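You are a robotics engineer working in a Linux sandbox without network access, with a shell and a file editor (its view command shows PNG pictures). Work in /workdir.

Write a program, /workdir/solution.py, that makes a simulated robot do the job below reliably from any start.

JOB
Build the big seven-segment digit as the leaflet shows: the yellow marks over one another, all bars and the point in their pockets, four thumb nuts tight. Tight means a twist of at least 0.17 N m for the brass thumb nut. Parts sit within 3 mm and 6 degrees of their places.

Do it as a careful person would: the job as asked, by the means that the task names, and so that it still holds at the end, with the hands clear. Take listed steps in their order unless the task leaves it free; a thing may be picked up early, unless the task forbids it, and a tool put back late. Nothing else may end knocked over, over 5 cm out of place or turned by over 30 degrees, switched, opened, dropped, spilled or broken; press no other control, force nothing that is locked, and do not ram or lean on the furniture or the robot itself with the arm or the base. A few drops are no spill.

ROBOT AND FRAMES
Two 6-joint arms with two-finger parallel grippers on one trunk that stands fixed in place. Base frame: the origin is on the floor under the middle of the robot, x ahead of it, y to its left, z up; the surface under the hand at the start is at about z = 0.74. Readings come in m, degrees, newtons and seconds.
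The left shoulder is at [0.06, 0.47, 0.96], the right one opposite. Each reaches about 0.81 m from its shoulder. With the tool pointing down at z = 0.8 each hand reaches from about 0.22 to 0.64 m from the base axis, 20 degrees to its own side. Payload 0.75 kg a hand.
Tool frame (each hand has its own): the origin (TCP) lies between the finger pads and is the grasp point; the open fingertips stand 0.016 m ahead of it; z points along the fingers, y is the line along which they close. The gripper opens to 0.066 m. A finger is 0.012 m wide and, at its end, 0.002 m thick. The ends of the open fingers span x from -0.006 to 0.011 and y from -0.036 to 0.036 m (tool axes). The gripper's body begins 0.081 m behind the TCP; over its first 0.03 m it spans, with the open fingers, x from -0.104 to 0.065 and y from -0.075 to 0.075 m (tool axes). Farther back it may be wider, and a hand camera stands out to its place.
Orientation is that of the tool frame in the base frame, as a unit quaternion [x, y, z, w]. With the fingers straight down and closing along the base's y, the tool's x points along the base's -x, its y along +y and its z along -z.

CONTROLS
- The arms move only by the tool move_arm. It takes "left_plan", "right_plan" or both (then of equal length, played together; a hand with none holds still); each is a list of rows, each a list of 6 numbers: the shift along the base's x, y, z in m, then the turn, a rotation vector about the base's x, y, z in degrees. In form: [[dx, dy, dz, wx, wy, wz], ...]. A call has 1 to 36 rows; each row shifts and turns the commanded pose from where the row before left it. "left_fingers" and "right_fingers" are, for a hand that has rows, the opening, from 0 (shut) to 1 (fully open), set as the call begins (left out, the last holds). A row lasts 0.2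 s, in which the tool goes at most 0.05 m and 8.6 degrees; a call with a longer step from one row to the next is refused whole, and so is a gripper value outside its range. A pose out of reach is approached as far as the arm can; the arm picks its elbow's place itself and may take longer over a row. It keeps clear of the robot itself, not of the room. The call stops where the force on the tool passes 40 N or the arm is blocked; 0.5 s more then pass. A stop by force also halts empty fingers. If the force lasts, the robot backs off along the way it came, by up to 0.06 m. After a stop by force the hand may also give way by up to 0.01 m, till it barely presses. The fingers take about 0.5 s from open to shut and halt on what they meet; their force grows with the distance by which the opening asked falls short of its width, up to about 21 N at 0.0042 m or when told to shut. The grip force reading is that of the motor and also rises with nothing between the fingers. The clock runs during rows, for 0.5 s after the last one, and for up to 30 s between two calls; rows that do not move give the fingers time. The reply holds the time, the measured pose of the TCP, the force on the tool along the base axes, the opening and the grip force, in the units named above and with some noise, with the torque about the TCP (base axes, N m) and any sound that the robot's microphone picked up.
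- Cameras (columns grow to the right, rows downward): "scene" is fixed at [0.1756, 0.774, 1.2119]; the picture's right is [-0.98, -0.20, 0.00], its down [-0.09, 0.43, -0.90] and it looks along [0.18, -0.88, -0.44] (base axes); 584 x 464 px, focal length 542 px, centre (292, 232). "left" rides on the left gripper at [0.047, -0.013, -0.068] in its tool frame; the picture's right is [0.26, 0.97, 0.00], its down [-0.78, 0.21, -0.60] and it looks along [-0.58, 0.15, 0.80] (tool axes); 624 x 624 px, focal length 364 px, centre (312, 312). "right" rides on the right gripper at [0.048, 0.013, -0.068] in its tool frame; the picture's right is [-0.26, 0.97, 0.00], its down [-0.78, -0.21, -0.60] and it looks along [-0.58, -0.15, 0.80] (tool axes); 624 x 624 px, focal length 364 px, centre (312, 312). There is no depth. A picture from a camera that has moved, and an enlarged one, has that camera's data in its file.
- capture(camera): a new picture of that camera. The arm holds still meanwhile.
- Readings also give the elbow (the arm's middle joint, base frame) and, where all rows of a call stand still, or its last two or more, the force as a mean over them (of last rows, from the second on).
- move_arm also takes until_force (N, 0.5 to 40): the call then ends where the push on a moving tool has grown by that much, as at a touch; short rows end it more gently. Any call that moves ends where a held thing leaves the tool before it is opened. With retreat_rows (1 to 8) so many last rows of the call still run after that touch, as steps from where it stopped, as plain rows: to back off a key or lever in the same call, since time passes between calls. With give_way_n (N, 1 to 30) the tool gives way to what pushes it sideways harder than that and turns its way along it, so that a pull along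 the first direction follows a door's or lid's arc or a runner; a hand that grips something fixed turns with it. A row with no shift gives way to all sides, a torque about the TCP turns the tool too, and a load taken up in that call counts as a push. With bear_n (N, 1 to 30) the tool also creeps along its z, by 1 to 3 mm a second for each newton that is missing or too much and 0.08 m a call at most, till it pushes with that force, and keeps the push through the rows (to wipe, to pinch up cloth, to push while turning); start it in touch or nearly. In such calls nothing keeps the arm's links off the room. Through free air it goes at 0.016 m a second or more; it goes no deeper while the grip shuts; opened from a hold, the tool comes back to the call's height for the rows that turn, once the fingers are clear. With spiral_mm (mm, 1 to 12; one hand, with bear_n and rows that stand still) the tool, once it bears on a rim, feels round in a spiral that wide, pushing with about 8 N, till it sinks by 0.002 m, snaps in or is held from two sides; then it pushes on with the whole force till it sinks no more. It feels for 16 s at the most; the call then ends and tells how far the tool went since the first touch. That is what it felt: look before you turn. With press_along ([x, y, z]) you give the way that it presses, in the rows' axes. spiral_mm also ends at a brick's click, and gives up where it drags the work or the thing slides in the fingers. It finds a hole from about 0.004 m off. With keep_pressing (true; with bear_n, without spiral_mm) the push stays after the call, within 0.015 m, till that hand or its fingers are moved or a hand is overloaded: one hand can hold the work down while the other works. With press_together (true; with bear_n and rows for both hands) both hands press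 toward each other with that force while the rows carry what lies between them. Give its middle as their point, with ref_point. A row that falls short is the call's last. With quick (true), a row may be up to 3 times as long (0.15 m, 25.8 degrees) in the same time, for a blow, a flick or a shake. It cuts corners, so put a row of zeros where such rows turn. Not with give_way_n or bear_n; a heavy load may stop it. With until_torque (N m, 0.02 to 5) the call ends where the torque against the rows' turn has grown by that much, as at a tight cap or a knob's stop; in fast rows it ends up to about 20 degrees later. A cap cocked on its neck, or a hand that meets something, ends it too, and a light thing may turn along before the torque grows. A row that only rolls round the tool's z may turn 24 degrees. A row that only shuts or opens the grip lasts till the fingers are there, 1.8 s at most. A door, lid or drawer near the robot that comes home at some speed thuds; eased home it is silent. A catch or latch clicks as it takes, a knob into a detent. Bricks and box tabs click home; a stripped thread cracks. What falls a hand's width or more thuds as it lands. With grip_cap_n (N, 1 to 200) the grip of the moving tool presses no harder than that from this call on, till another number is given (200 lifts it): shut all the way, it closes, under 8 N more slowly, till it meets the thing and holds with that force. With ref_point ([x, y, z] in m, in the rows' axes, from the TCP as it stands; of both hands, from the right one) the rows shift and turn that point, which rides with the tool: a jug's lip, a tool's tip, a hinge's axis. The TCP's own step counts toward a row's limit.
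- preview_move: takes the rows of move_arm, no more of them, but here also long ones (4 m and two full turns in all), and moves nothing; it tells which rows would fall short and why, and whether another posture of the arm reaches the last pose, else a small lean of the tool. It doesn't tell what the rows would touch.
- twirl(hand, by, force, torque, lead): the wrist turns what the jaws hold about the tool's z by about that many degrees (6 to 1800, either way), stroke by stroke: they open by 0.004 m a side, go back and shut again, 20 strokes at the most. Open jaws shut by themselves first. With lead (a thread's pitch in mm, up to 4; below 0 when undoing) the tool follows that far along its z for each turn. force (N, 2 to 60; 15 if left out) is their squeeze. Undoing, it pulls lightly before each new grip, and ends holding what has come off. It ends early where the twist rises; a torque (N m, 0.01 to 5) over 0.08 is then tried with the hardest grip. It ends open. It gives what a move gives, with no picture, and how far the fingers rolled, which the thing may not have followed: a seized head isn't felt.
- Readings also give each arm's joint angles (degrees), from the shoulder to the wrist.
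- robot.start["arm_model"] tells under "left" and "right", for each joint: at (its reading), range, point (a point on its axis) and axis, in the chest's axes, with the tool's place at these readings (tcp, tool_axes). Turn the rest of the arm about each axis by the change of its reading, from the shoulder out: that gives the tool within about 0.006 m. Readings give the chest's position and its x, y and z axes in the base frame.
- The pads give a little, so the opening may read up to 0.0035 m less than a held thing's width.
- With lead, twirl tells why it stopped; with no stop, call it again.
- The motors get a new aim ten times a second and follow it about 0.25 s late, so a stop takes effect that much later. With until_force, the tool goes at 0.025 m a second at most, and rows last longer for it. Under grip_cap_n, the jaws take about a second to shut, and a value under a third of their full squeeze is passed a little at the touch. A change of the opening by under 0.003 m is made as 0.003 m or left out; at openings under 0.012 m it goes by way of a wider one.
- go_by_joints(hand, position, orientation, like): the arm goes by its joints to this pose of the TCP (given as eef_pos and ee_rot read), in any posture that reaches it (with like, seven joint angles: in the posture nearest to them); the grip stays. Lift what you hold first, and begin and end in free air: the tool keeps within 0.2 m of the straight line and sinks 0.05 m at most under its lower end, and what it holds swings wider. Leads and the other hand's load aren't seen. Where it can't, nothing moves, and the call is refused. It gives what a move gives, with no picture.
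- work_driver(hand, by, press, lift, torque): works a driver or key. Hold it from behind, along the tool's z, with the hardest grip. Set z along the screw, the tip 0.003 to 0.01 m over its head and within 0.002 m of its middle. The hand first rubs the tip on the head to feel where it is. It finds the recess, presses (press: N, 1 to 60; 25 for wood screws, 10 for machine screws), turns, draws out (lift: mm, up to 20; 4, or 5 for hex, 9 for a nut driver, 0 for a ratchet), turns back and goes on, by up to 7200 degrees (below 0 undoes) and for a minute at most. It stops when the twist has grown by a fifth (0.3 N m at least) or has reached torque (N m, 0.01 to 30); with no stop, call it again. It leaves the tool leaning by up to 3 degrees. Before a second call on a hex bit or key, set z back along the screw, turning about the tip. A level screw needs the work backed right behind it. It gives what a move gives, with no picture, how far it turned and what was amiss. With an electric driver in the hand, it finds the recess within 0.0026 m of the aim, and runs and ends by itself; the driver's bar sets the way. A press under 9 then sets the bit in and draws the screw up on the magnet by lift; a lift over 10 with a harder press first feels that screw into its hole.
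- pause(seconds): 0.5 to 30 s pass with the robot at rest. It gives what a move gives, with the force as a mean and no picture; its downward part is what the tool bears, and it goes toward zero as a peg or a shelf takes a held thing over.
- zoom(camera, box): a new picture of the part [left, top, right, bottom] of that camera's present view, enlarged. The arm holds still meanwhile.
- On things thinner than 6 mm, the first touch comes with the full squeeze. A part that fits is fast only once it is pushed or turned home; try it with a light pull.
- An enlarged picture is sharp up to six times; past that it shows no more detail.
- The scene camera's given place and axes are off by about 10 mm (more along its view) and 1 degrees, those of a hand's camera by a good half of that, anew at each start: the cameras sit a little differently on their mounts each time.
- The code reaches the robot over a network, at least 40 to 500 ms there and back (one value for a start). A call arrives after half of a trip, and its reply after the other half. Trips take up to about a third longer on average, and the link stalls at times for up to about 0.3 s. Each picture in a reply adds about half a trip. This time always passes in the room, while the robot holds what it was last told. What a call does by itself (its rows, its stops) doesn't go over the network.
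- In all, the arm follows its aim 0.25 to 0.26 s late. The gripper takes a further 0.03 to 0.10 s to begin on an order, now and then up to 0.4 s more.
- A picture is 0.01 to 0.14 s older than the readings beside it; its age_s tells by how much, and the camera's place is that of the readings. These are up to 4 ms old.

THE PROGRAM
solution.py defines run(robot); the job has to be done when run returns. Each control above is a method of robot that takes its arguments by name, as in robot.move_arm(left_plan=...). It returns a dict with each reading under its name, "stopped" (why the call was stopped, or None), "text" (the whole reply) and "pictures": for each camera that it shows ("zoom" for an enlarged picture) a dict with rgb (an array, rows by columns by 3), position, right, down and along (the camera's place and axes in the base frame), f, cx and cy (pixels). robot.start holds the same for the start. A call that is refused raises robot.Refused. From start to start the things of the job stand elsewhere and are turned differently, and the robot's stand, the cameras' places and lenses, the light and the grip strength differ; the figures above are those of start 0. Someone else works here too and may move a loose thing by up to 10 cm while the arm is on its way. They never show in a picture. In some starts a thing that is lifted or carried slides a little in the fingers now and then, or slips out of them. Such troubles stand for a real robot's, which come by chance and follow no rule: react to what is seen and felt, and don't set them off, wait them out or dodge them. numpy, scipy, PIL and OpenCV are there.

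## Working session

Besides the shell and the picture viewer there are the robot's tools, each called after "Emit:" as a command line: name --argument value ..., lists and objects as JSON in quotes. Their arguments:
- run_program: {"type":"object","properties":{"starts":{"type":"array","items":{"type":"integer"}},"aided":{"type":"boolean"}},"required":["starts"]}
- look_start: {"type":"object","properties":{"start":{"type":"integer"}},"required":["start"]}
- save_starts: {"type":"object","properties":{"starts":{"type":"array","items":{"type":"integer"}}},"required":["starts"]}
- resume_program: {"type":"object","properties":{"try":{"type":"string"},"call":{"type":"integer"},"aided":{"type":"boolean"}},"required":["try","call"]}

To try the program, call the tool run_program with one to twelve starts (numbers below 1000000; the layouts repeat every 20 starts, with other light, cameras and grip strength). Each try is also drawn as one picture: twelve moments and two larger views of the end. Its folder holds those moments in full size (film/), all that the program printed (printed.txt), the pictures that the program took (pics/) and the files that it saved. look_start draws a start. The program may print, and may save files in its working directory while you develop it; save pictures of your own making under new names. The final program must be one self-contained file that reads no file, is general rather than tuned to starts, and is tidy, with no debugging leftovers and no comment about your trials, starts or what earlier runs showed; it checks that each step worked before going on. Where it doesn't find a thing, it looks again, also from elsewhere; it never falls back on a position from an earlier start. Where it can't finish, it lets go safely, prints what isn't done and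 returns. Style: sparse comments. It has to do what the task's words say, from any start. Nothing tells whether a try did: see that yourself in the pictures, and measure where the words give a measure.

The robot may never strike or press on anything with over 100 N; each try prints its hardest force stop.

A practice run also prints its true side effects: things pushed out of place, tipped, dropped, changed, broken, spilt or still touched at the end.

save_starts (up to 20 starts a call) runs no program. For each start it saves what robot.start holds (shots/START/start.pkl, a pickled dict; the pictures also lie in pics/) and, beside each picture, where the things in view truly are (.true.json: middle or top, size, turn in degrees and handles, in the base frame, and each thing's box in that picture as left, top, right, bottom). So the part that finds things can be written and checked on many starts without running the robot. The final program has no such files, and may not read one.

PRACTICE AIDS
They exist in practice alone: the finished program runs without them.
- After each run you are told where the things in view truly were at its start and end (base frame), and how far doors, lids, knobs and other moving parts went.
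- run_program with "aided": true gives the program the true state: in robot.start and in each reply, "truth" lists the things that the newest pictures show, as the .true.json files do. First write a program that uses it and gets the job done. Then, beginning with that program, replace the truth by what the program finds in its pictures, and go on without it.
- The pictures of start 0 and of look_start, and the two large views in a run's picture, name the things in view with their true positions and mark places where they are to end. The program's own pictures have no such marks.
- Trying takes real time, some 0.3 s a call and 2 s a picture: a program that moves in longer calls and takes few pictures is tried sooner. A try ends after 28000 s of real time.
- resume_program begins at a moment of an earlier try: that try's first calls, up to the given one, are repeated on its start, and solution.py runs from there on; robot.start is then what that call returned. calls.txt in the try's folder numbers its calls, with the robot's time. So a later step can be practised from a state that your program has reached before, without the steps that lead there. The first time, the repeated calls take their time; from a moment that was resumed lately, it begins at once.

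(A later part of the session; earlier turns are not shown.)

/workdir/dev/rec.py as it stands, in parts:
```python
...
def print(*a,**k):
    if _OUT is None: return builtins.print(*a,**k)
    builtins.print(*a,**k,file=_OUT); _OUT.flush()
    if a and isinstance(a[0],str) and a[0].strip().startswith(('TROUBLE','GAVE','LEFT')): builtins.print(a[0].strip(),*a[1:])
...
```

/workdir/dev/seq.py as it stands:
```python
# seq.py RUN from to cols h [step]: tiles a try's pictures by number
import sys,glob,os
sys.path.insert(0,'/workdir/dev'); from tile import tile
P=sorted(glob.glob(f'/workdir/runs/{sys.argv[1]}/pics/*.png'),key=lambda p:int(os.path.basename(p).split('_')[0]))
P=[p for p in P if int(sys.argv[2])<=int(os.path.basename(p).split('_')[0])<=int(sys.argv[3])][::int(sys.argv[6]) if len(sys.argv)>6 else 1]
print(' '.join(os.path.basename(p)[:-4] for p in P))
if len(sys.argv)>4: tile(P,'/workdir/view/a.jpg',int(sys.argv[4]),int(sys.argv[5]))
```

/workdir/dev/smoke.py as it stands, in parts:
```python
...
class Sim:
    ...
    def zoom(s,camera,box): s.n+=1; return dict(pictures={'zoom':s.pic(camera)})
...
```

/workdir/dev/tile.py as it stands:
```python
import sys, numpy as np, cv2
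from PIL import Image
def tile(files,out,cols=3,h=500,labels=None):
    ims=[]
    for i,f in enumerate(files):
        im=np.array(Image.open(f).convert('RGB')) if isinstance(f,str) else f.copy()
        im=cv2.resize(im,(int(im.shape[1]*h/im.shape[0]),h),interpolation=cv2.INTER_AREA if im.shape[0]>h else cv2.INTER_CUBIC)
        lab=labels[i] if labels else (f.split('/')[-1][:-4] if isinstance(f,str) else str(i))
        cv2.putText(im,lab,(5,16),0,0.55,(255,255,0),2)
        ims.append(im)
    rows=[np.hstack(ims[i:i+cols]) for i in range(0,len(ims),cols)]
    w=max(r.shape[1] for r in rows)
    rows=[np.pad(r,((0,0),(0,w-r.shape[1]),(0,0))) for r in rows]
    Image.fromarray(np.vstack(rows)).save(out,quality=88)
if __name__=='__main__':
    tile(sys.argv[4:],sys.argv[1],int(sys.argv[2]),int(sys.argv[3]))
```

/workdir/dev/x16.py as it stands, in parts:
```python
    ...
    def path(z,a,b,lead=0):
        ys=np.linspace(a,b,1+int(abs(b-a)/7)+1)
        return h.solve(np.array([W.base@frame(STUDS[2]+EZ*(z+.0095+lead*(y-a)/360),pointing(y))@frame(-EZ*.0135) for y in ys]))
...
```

View /workdir/view/a.jpg

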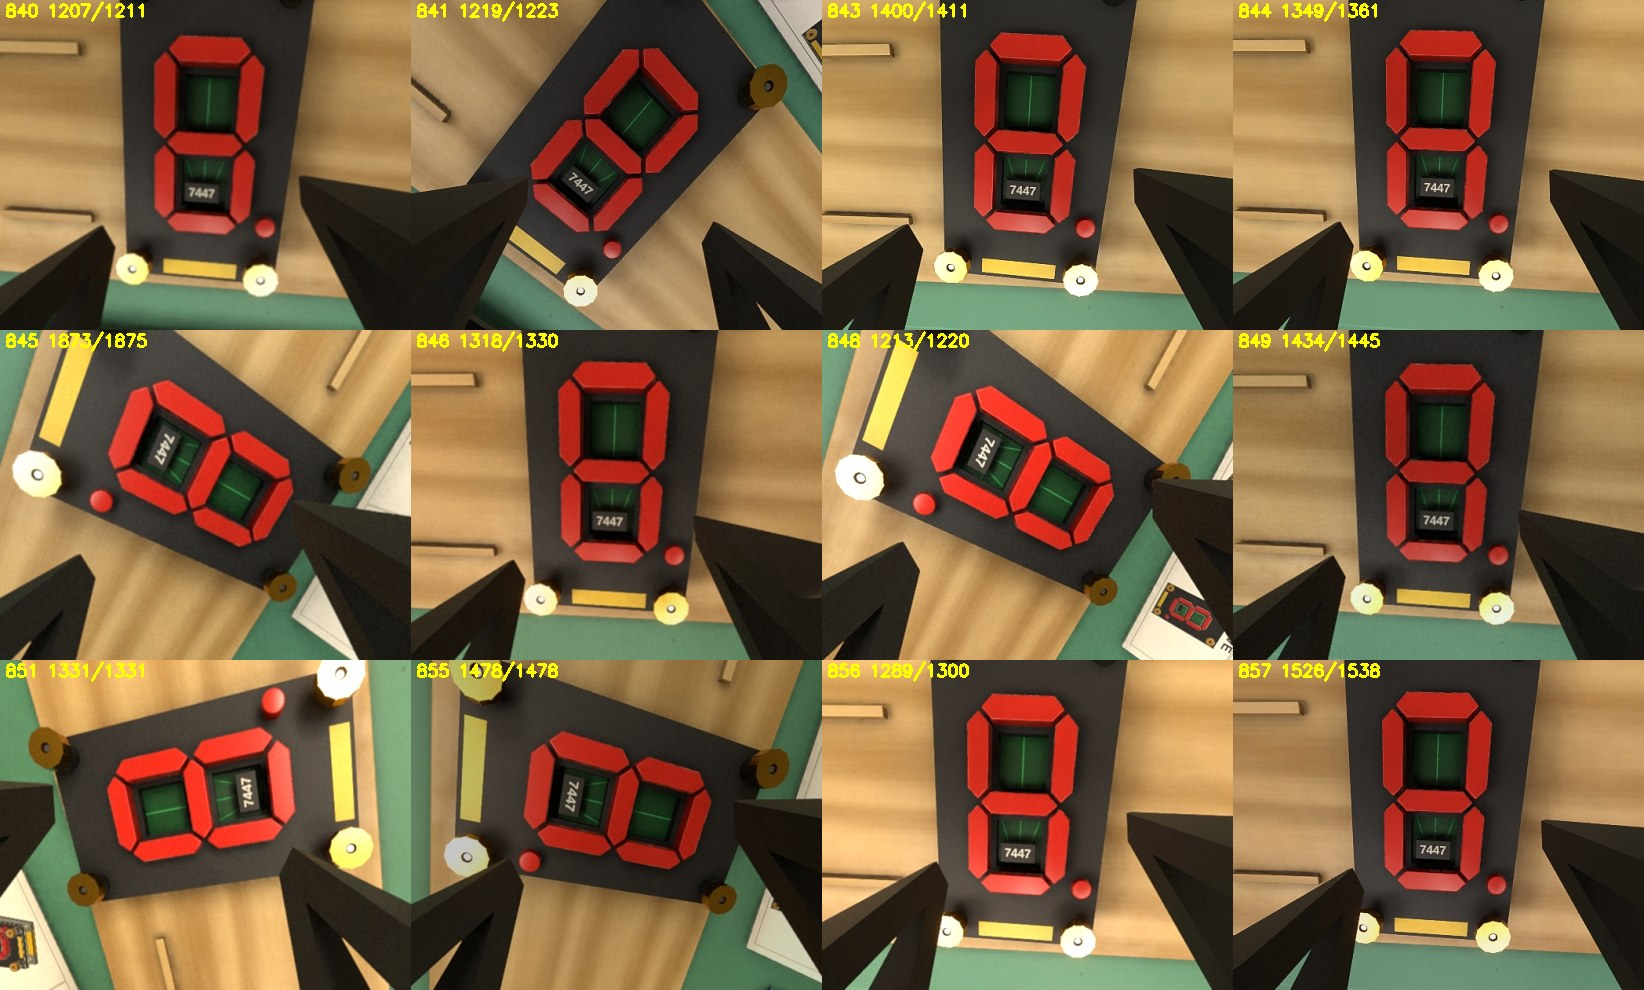

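View /workdir/runs/053_start845/film.png

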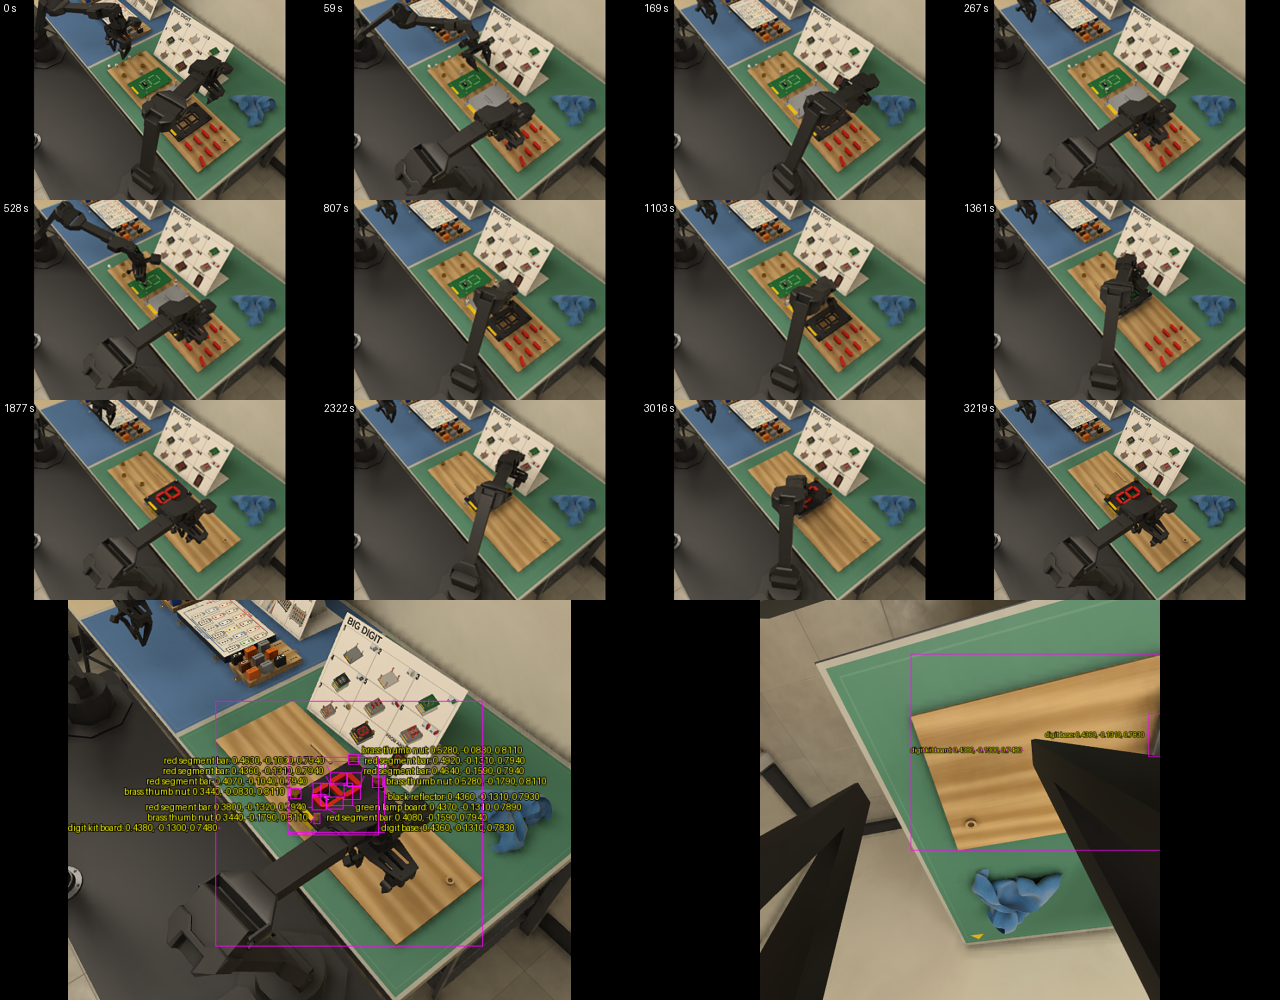

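View /workdir/runs/053_start848/film.png

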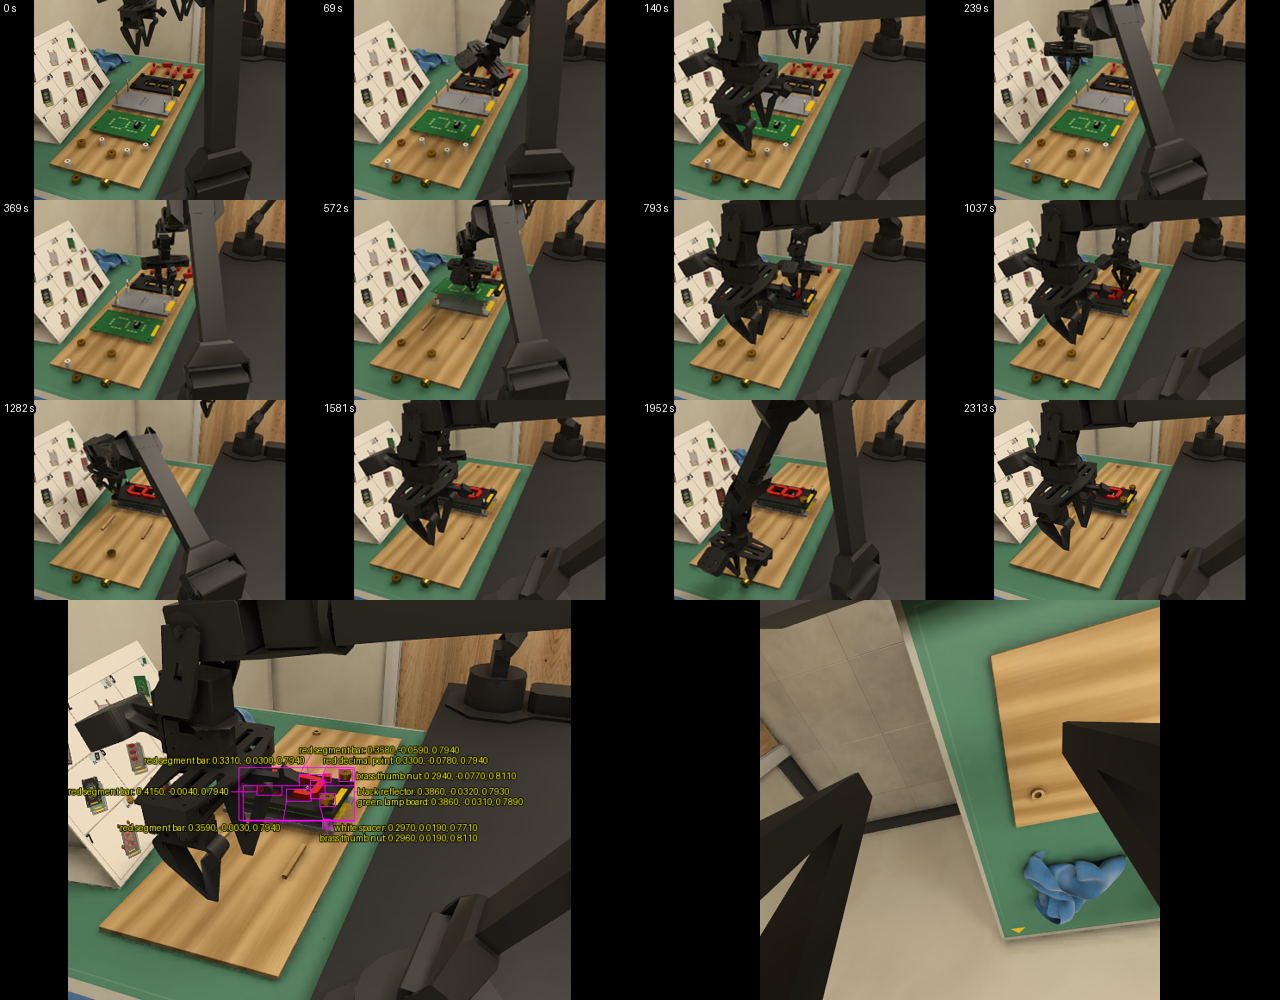

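```bash
cd /workdir; head -5 runs/053_start845/calls.txt | cut -c1-300; ls runs/053_start845; for d in runs/053_*; do echo "== $d"; cut -d' ' -f2- $d/calls.txt | grep -o -i -E 'stopped[^|]*|thud[a-z]*|left the[^|]*|slip[a-z]*|refused' | sed -E 's/[0-9.]+/N/g' | cut -c1-90 | sort | uniq -c | sort -rn | head -8; done
```

```text
1 0.8 s go_by_joints
2 1.7 s go_by_joints
3 8.7 s move_arm
4 16.6 s move_arm
5 18.6 s move_arm
calls.txt
film
film.png
pics
printed.txt
solution.py
== runs/053_start840
== runs/053_start841
== runs/053_start843
== runs/053_start844
== runs/053_start845
== runs/053_start846
== runs/053_start848
== runs/053_start849
== runs/053_start851
== runs/053_start855
== runs/053_start856
== runs/053_start857
```

```bash
cd /workdir/dev; python3 seq.py 053_start845 200 900
```

```text
203_zoom 208_zoom 222_right 252_right 258_zoom 261_zoom 273_left 300_left 303_zoom 306_zoom 318_left 324_left 329_zoom 337_zoom 352_right 511_right 767_right 810_right 814_right 817_right 821_right 829_right 835_right 840_right 842_zoom 845_zoom 855_right 873_right 877_left 882_right 885_right 897_right
```

```bash
cd /workdir/dev; python3 seq.py 053_start845 329 885 6 280; sed -n '352,362p;505,515p;760,770p' ../runs/053_start845/calls.txt | tr '\n' ';'; echo; for d in ../runs/053_*; do python3 - "$d" <<'E'
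import sys,glob,os
P=sorted((int(os.path.basename(p).split('_')[0]),os.path.basename(p)[:-4].split('_')[1]) for p in glob.glob(sys.argv[1]+'/pics/*.png'))
z=[n for n,k in P if k=='zoom']
groups=[n for i,n in enumerate(z) if i==0 or n-z[i-1]>12]
gaps=[(a[0],b[0]) for a,b in zip(P,P[1:]) if b[0]-a[0]>45]
print(sys.argv[1][-3:],'pics',len(P),'zoom groups',len(groups),'long gaps',gaps)
E
done
```

```text
329_zoom 337_zoom 352_right 511_right 767_right 810_right 814_right 817_right 821_right 829_right 835_right 840_right 842_zoom 845_zoom 855_right 873_right 877_left 882_right 885_right
352 706.2 s move_arm;353 707.2 s move_arm;354 708.3 s move_arm;355 709.3 s move_arm;356 710.4 s move_arm;357 711.4 s move_arm;358 712.5 s move_arm;359 713.5 s move_arm;360 714.6 s move_arm;361 715.7 s move_arm;362 716.7 s move_arm;505 868.4 s go_by_joints;506 869.4 s move_arm;507 870.5 s move_arm;508 871.5 s move_arm;509 872.6 s move_arm;510 873.7 s move_arm;511 874.7 s move_arm;512 875.8 s move_arm;513 876.8 s move_arm;514 877.9 s move_arm;515 878.9 s move_arm;760 1141.9 s capture;761 1143.6 s move_arm;762 1144.7 s move_arm;763 1144.8 s capture;764 1146.2 s move_arm;765 1147.3 s move_arm;766 1148.3 s move_arm;767 1148.5 s capture;768 1150.3 s move_arm;769 1151.1 s go_by_joints;770 1153.6 s move_arm;
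840 pics 189 zoom groups 18 long gaps [(284, 333)]
841 pics 194 zoom groups 18 long gaps []
843 pics 191 zoom groups 18 long gaps [(289, 342)]
844 pics 198 zoom groups 18 long gaps []
845 pics 221 zoom groups 23 long gaps [(352, 511), (511, 767)]
846 pics 192 zoom groups 18 long gaps []
848 pics 189 zoom groups 17 long gaps []
849 pics 201 zoom groups 20 long gaps [(118, 188), (598, 651)]
851 pics 200 zoom groups 19 long gaps []
855 pics 205 zoom groups 21 long gaps []
856 pics 199 zoom groups 19 long gaps []
857 pics 205 zoom groups 19 long gaps [(98, 156), (350, 436)]
```

View /workdir/view/a.jpg

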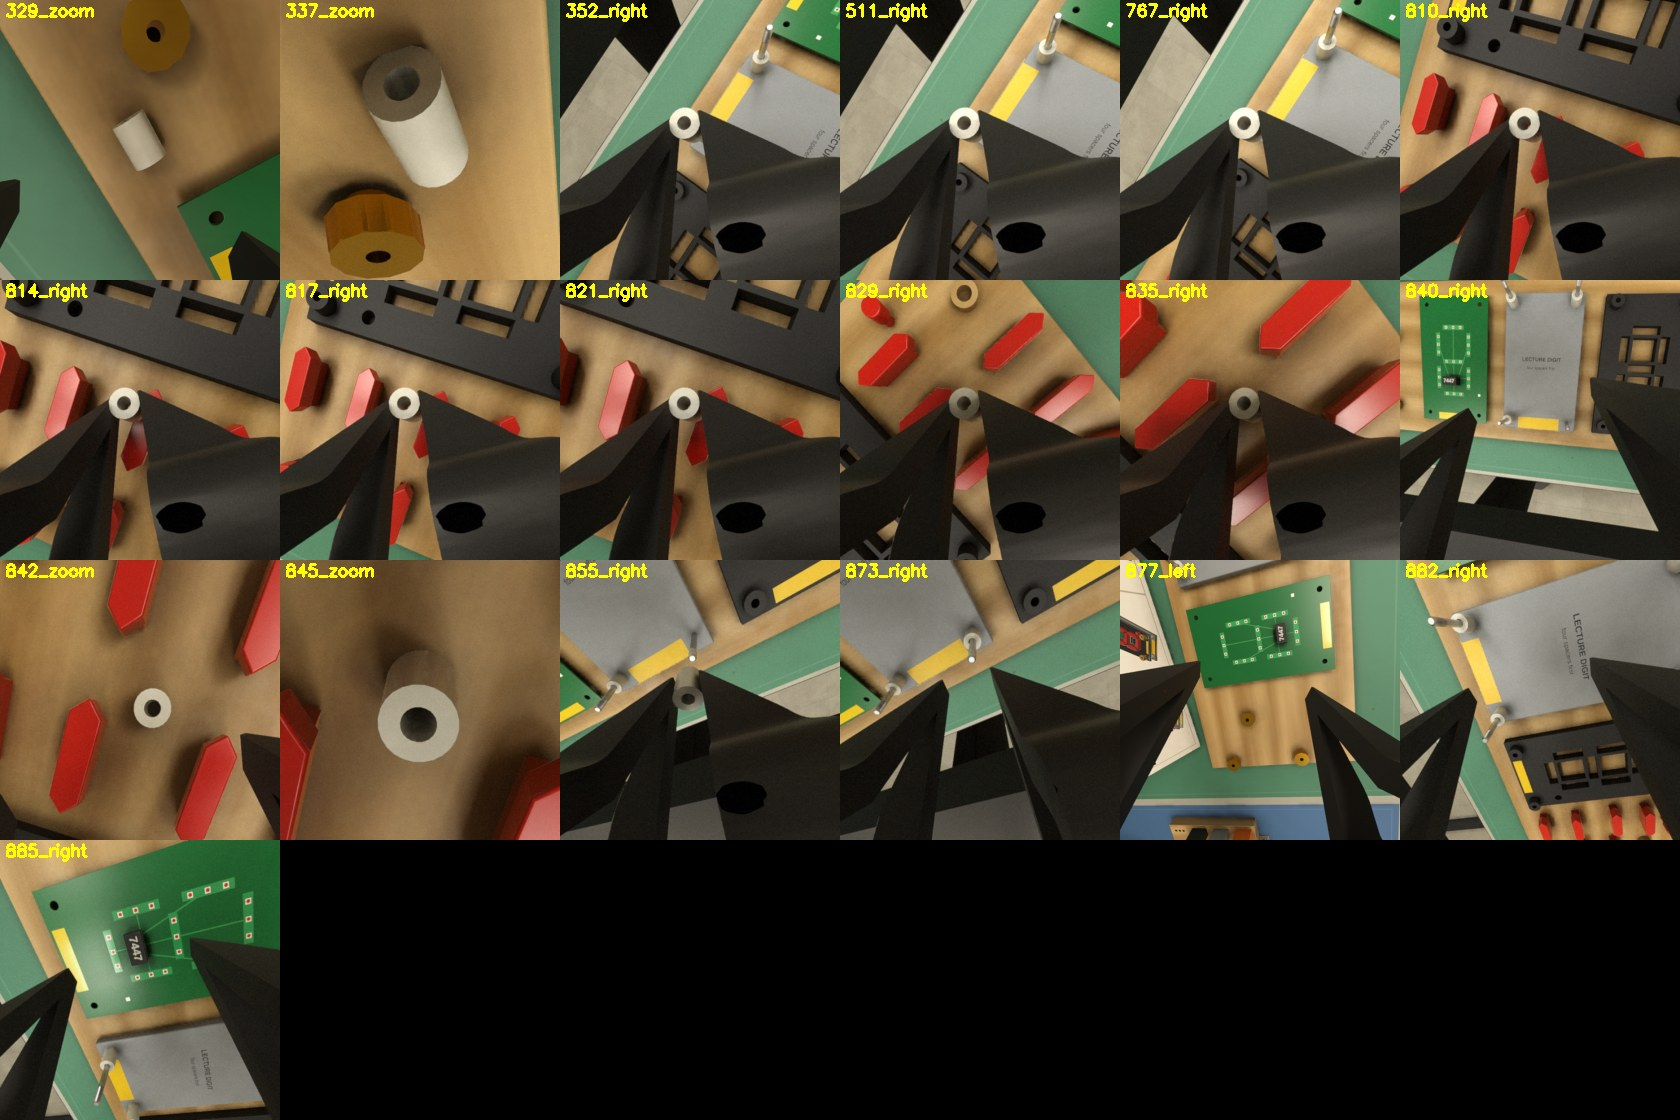

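```bash
cd /workdir/dev; cat > picks.py <<'E'
import sys,glob,os
from tile import tile
out=[];labs=[]
for s in sys.argv[2:]:
    P=sorted(glob.glob(f'/workdir/runs/{sys.argv[1]}_start{s}/pics/*zoom.png'),key=lambda p:int(os.path.basename(p).split('_')[0]))
    z=[int(os.path.basename(p).split('_')[0]) for p in P]
    G=[p for i,p in enumerate(P) if i==0 or z[i]-z[i-1]>12]
    out+=G; labs+=[s+' '+os.path.basename(p).split('_')[0] for p in G]
tile(out,'/workdir/view/a.jpg',14,130,labs)
E
python3 picks.py 053 845 849 851 855 856 857
```

```text
(no output)
```

View /workdir/view/a.jpg

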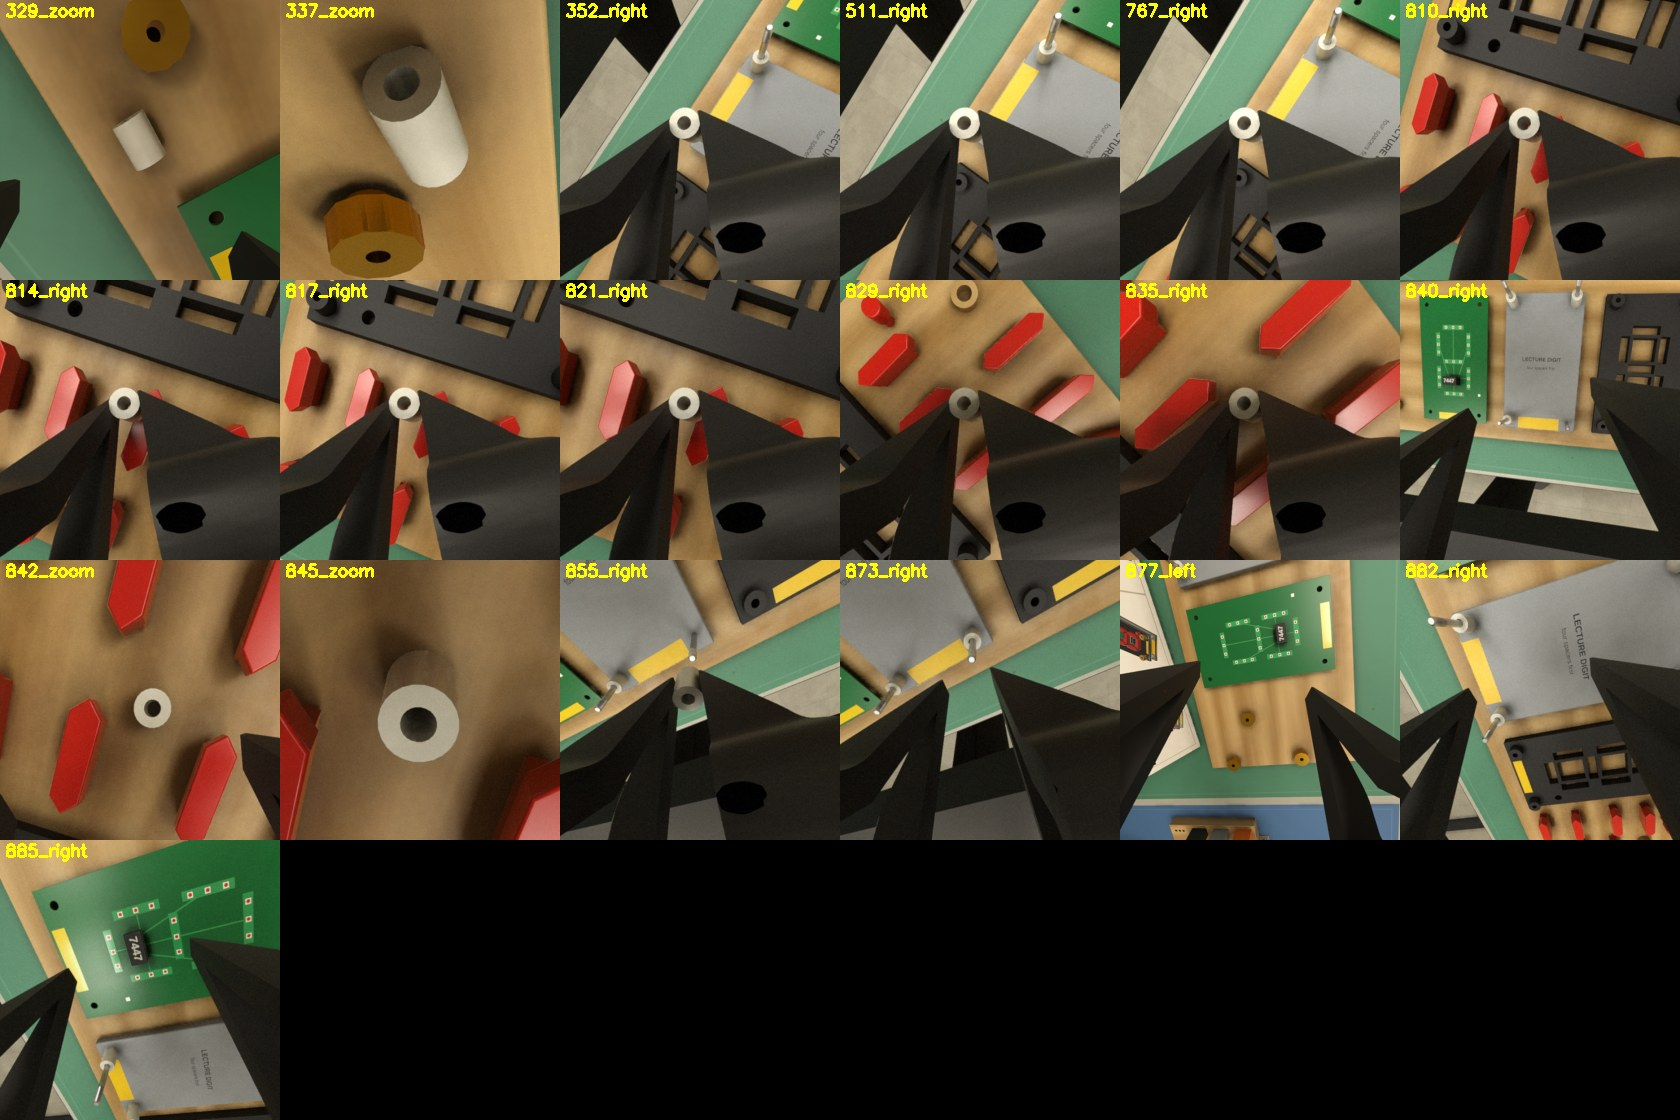

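```bash
cd /workdir/dev; python3 - <<'E'
import glob,os
from tile import tile
def R(s,a,b):
    P=sorted(glob.glob(f'/workdir/runs/053_start{s}/pics/*.png'),key=lambda p:int(os.path.basename(p).split('_')[0]))
    return [p for p in P if a<=int(os.path.basename(p).split('_')[0])<=b]
P=R(851,240,290)+R(851,495,605)+R(855,1320,1372)
tile(P,'/workdir/view/a.jpg',9,200,[p.split('/')[-3][-3:]+' '+os.path.basename(p)[:-4] for p in P])
E
cd /workdir; python3 dev/lint.py solution.py; grep -n -E 'open\(|pickle|truth|import ' solution.py; grep -n 'print(' solution.py; grep -n -i -E '#.*(trial|start [0-9]|run [0-9]|earlier run|debug|dbg)' solution.py; cmp solution.py runs/053_start857/solution.py && echo "solution.py is the tested file"
```

```text
undefined []
unused []
unused attrs []
lines 2200 long []
prints 3 dbg []
blank runs [] []
2:import contextlib
3:import functools
4:import itertools
5:import math
7:import cv2
8:import numpy as np
9:from scipy.linalg import block_diag
10:from scipy.spatial import ConvexHull
11:from scipy.spatial.transform import Rotation
12:from scipy.stats import theilslopes
1945:        print(f'A nut is down after {nut.turned / 360:.1f} turns of the fingers, with a twist of up to {nut.twist:.2f} N m.')
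2196:        print('Stopped:', trouble)
2200:    print('Not done: ' + ', '.join(left) if left else 'The digit is built and its four nuts are tight.')
solution.py is the tested file
```

View /workdir/view/a.jpg

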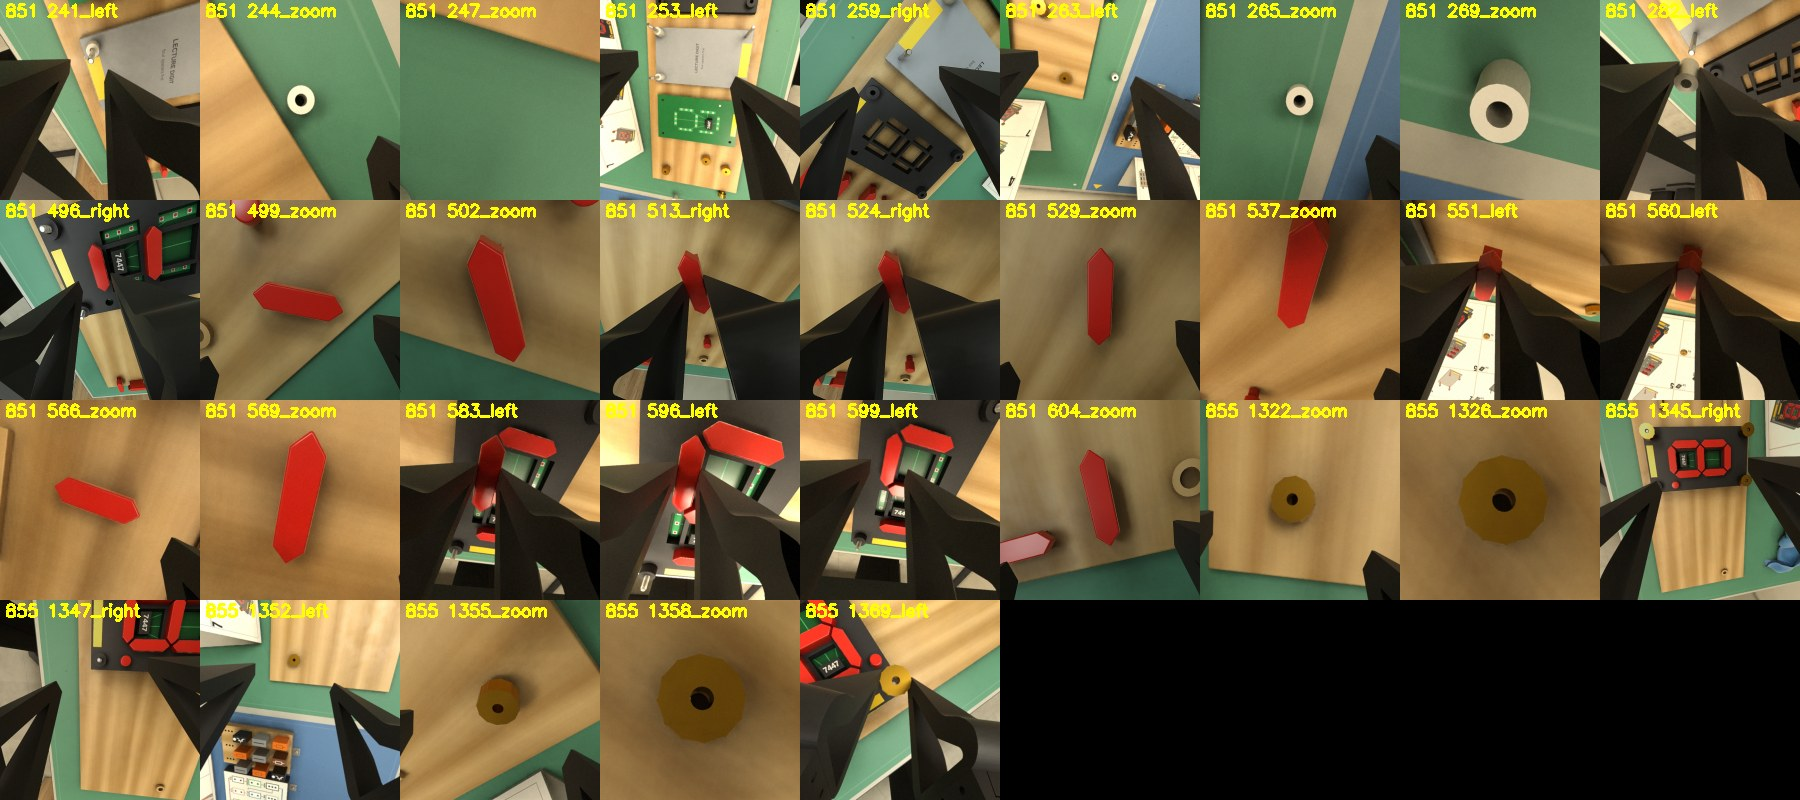

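```bash
cd /workdir/dev; python3 - <<'E'
import glob,os
from tile import tile
out=[];labs=[]
for d in sorted(glob.glob('/workdir/runs/053_*')):
    P=sorted(glob.glob(d+'/pics/*.png'),key=lambda p:int(os.path.basename(p).split('_')[0]))
    for a,b in zip(P,P[1:]):
        if a.endswith('zoom.png') and not b.endswith('zoom.png'):
            out.append(b); labs.append(d[-3:]+' '+os.path.basename(b).split('_')[0])
print(len(out))
tile(out,'/workdir/view/a.jpg',19,104,labs)
E
```

```text
228
```

View /workdir/view/a.jpg

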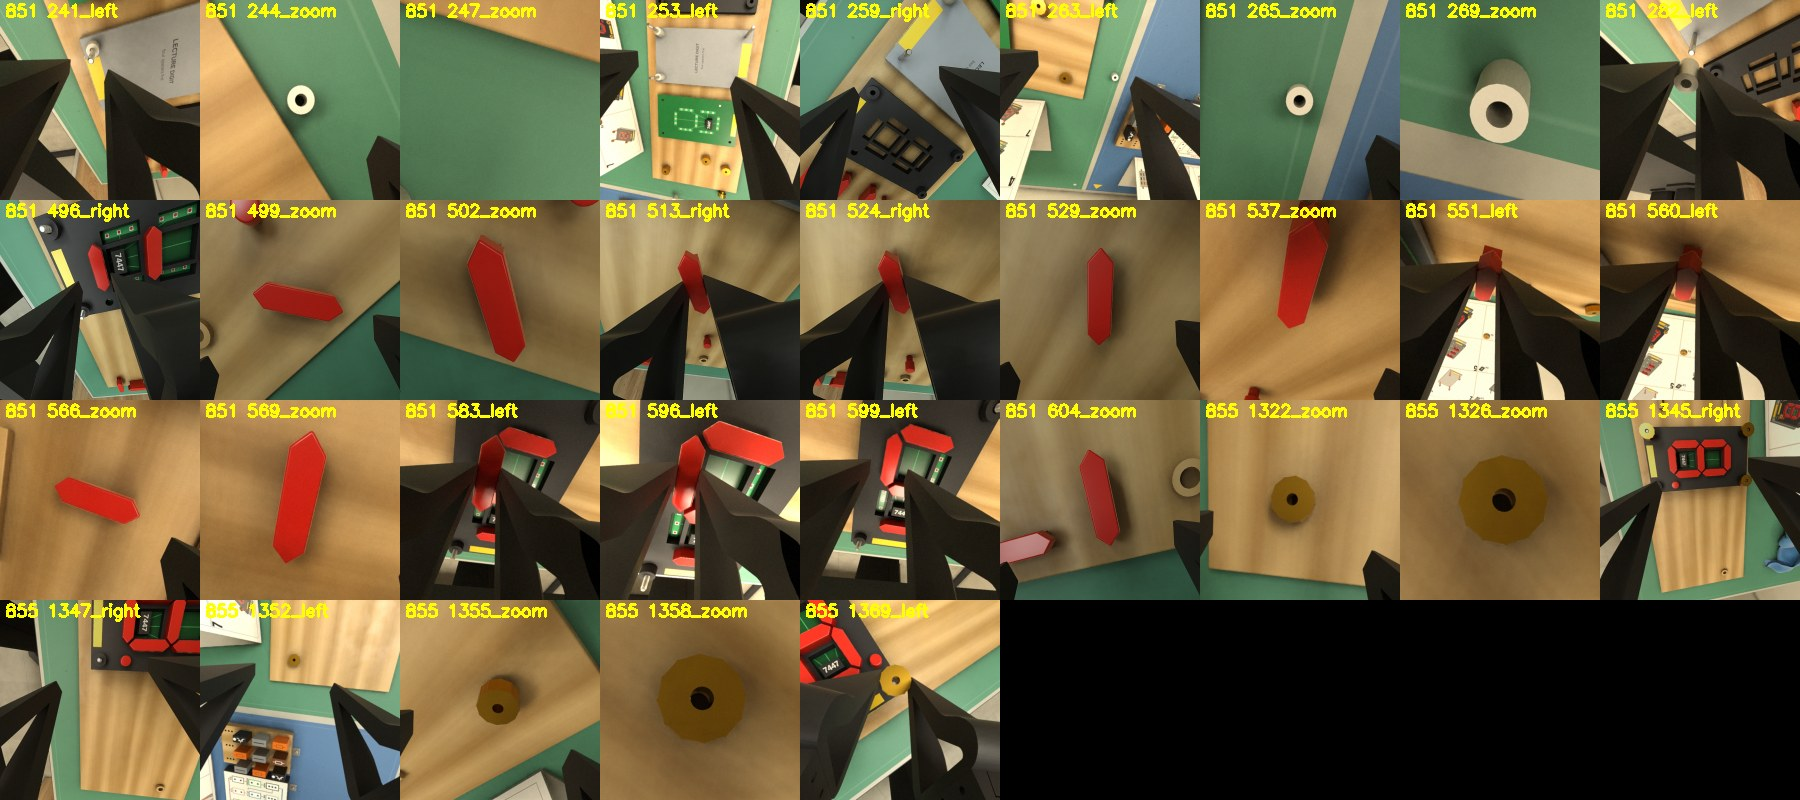

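```bash
cd /workdir/dev; python3 - <<'E'
import glob,os
from tile import tile
def R(s,a,b):
    P=sorted(glob.glob(f'/workdir/runs/053_start{s}/pics/*.png'),key=lambda p:int(os.path.basename(p).split('_')[0]))
    return [p for p in P if a<=int(os.path.basename(p).split('_')[0])<=b]
P=R(841,115,168)+R(841,594,631)+R(849,1136,1185)
tile(P,'/workdir/view/a.jpg',8,200,[p.split('/')[-3][-3:]+' '+os.path.basename(p)[:-4] for p in P])
E
```

```text
(no output)
```

View /workdir/view/a.jpg

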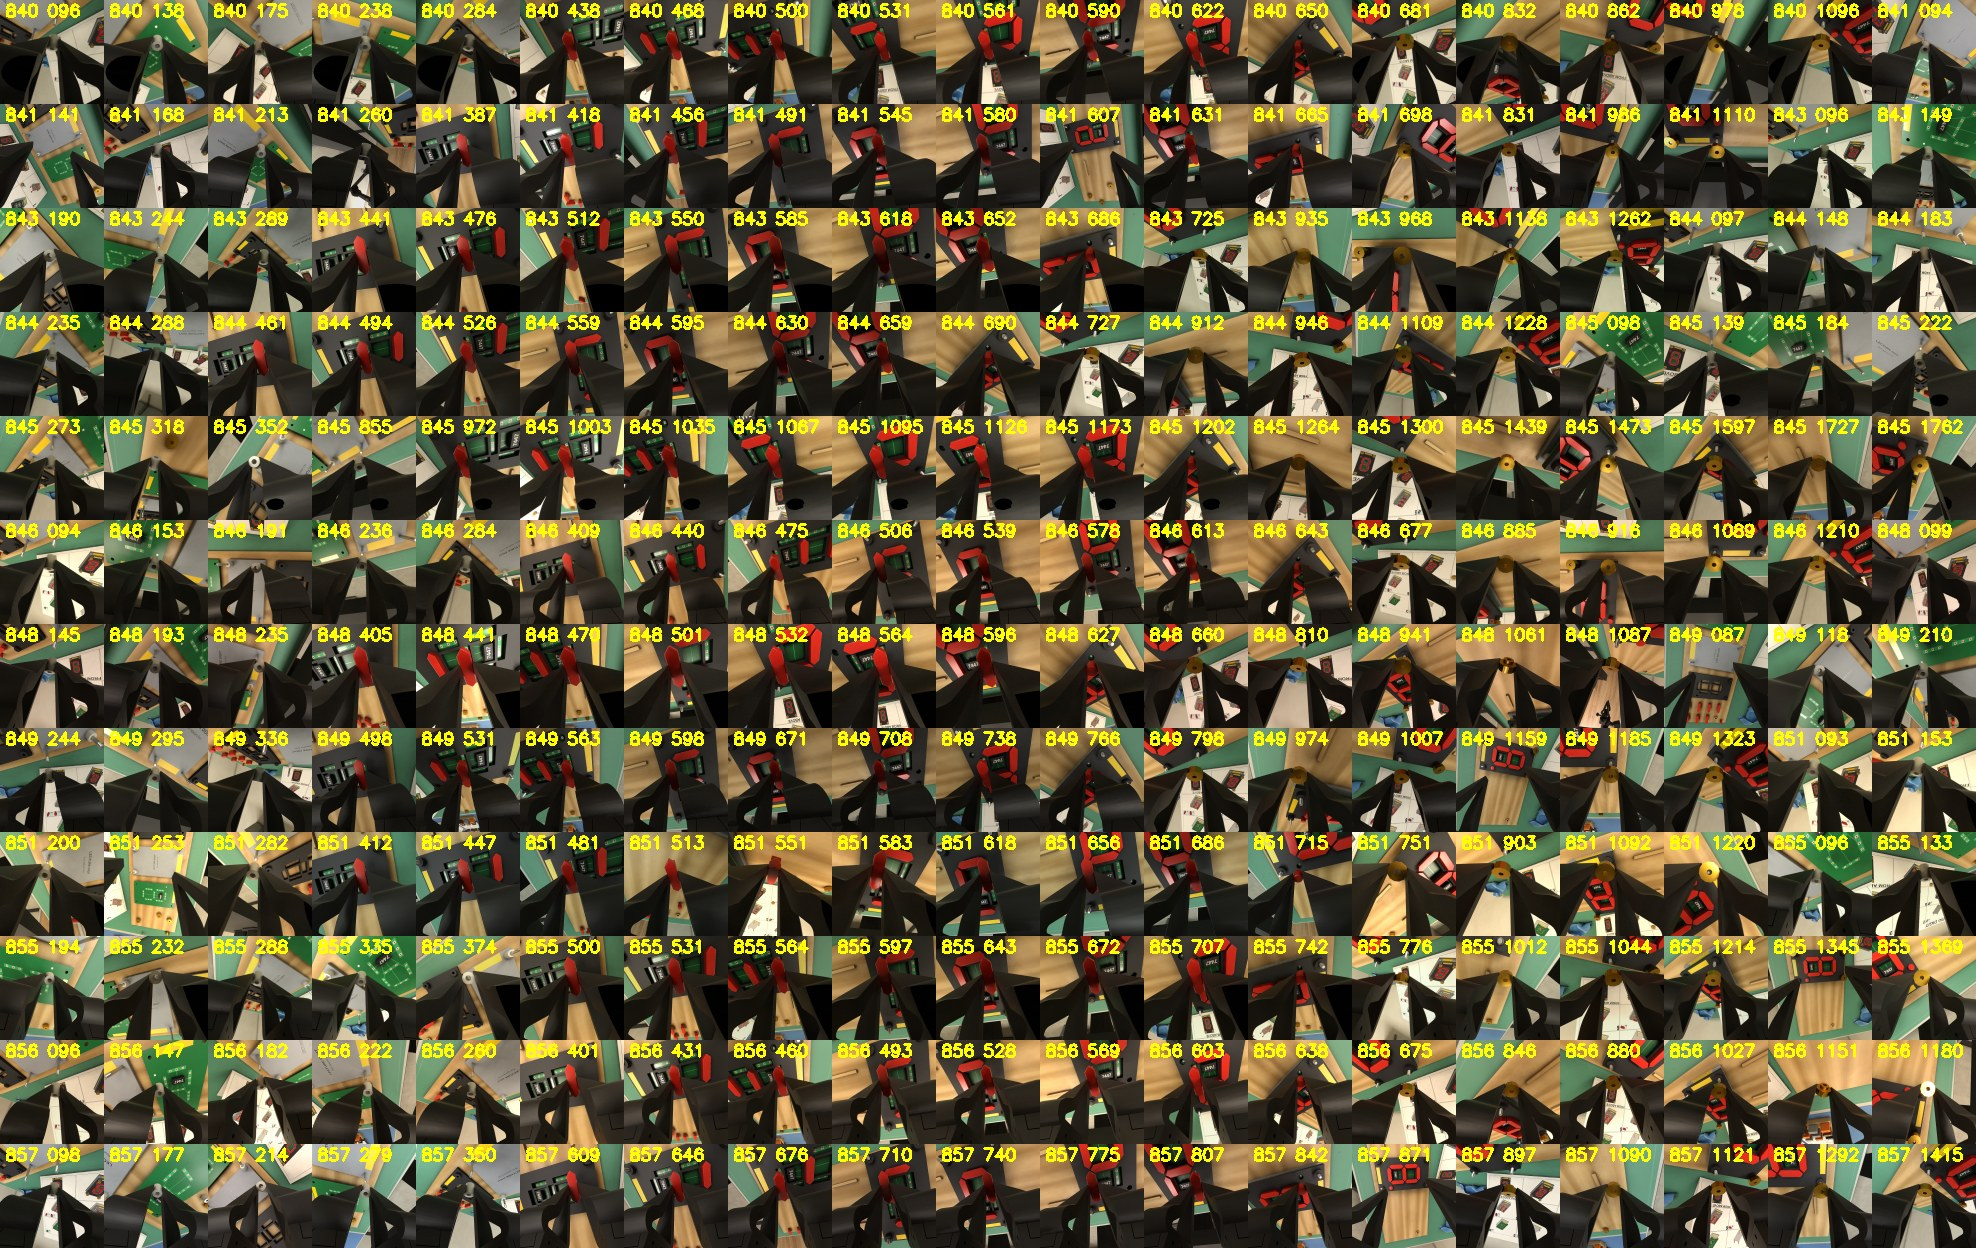

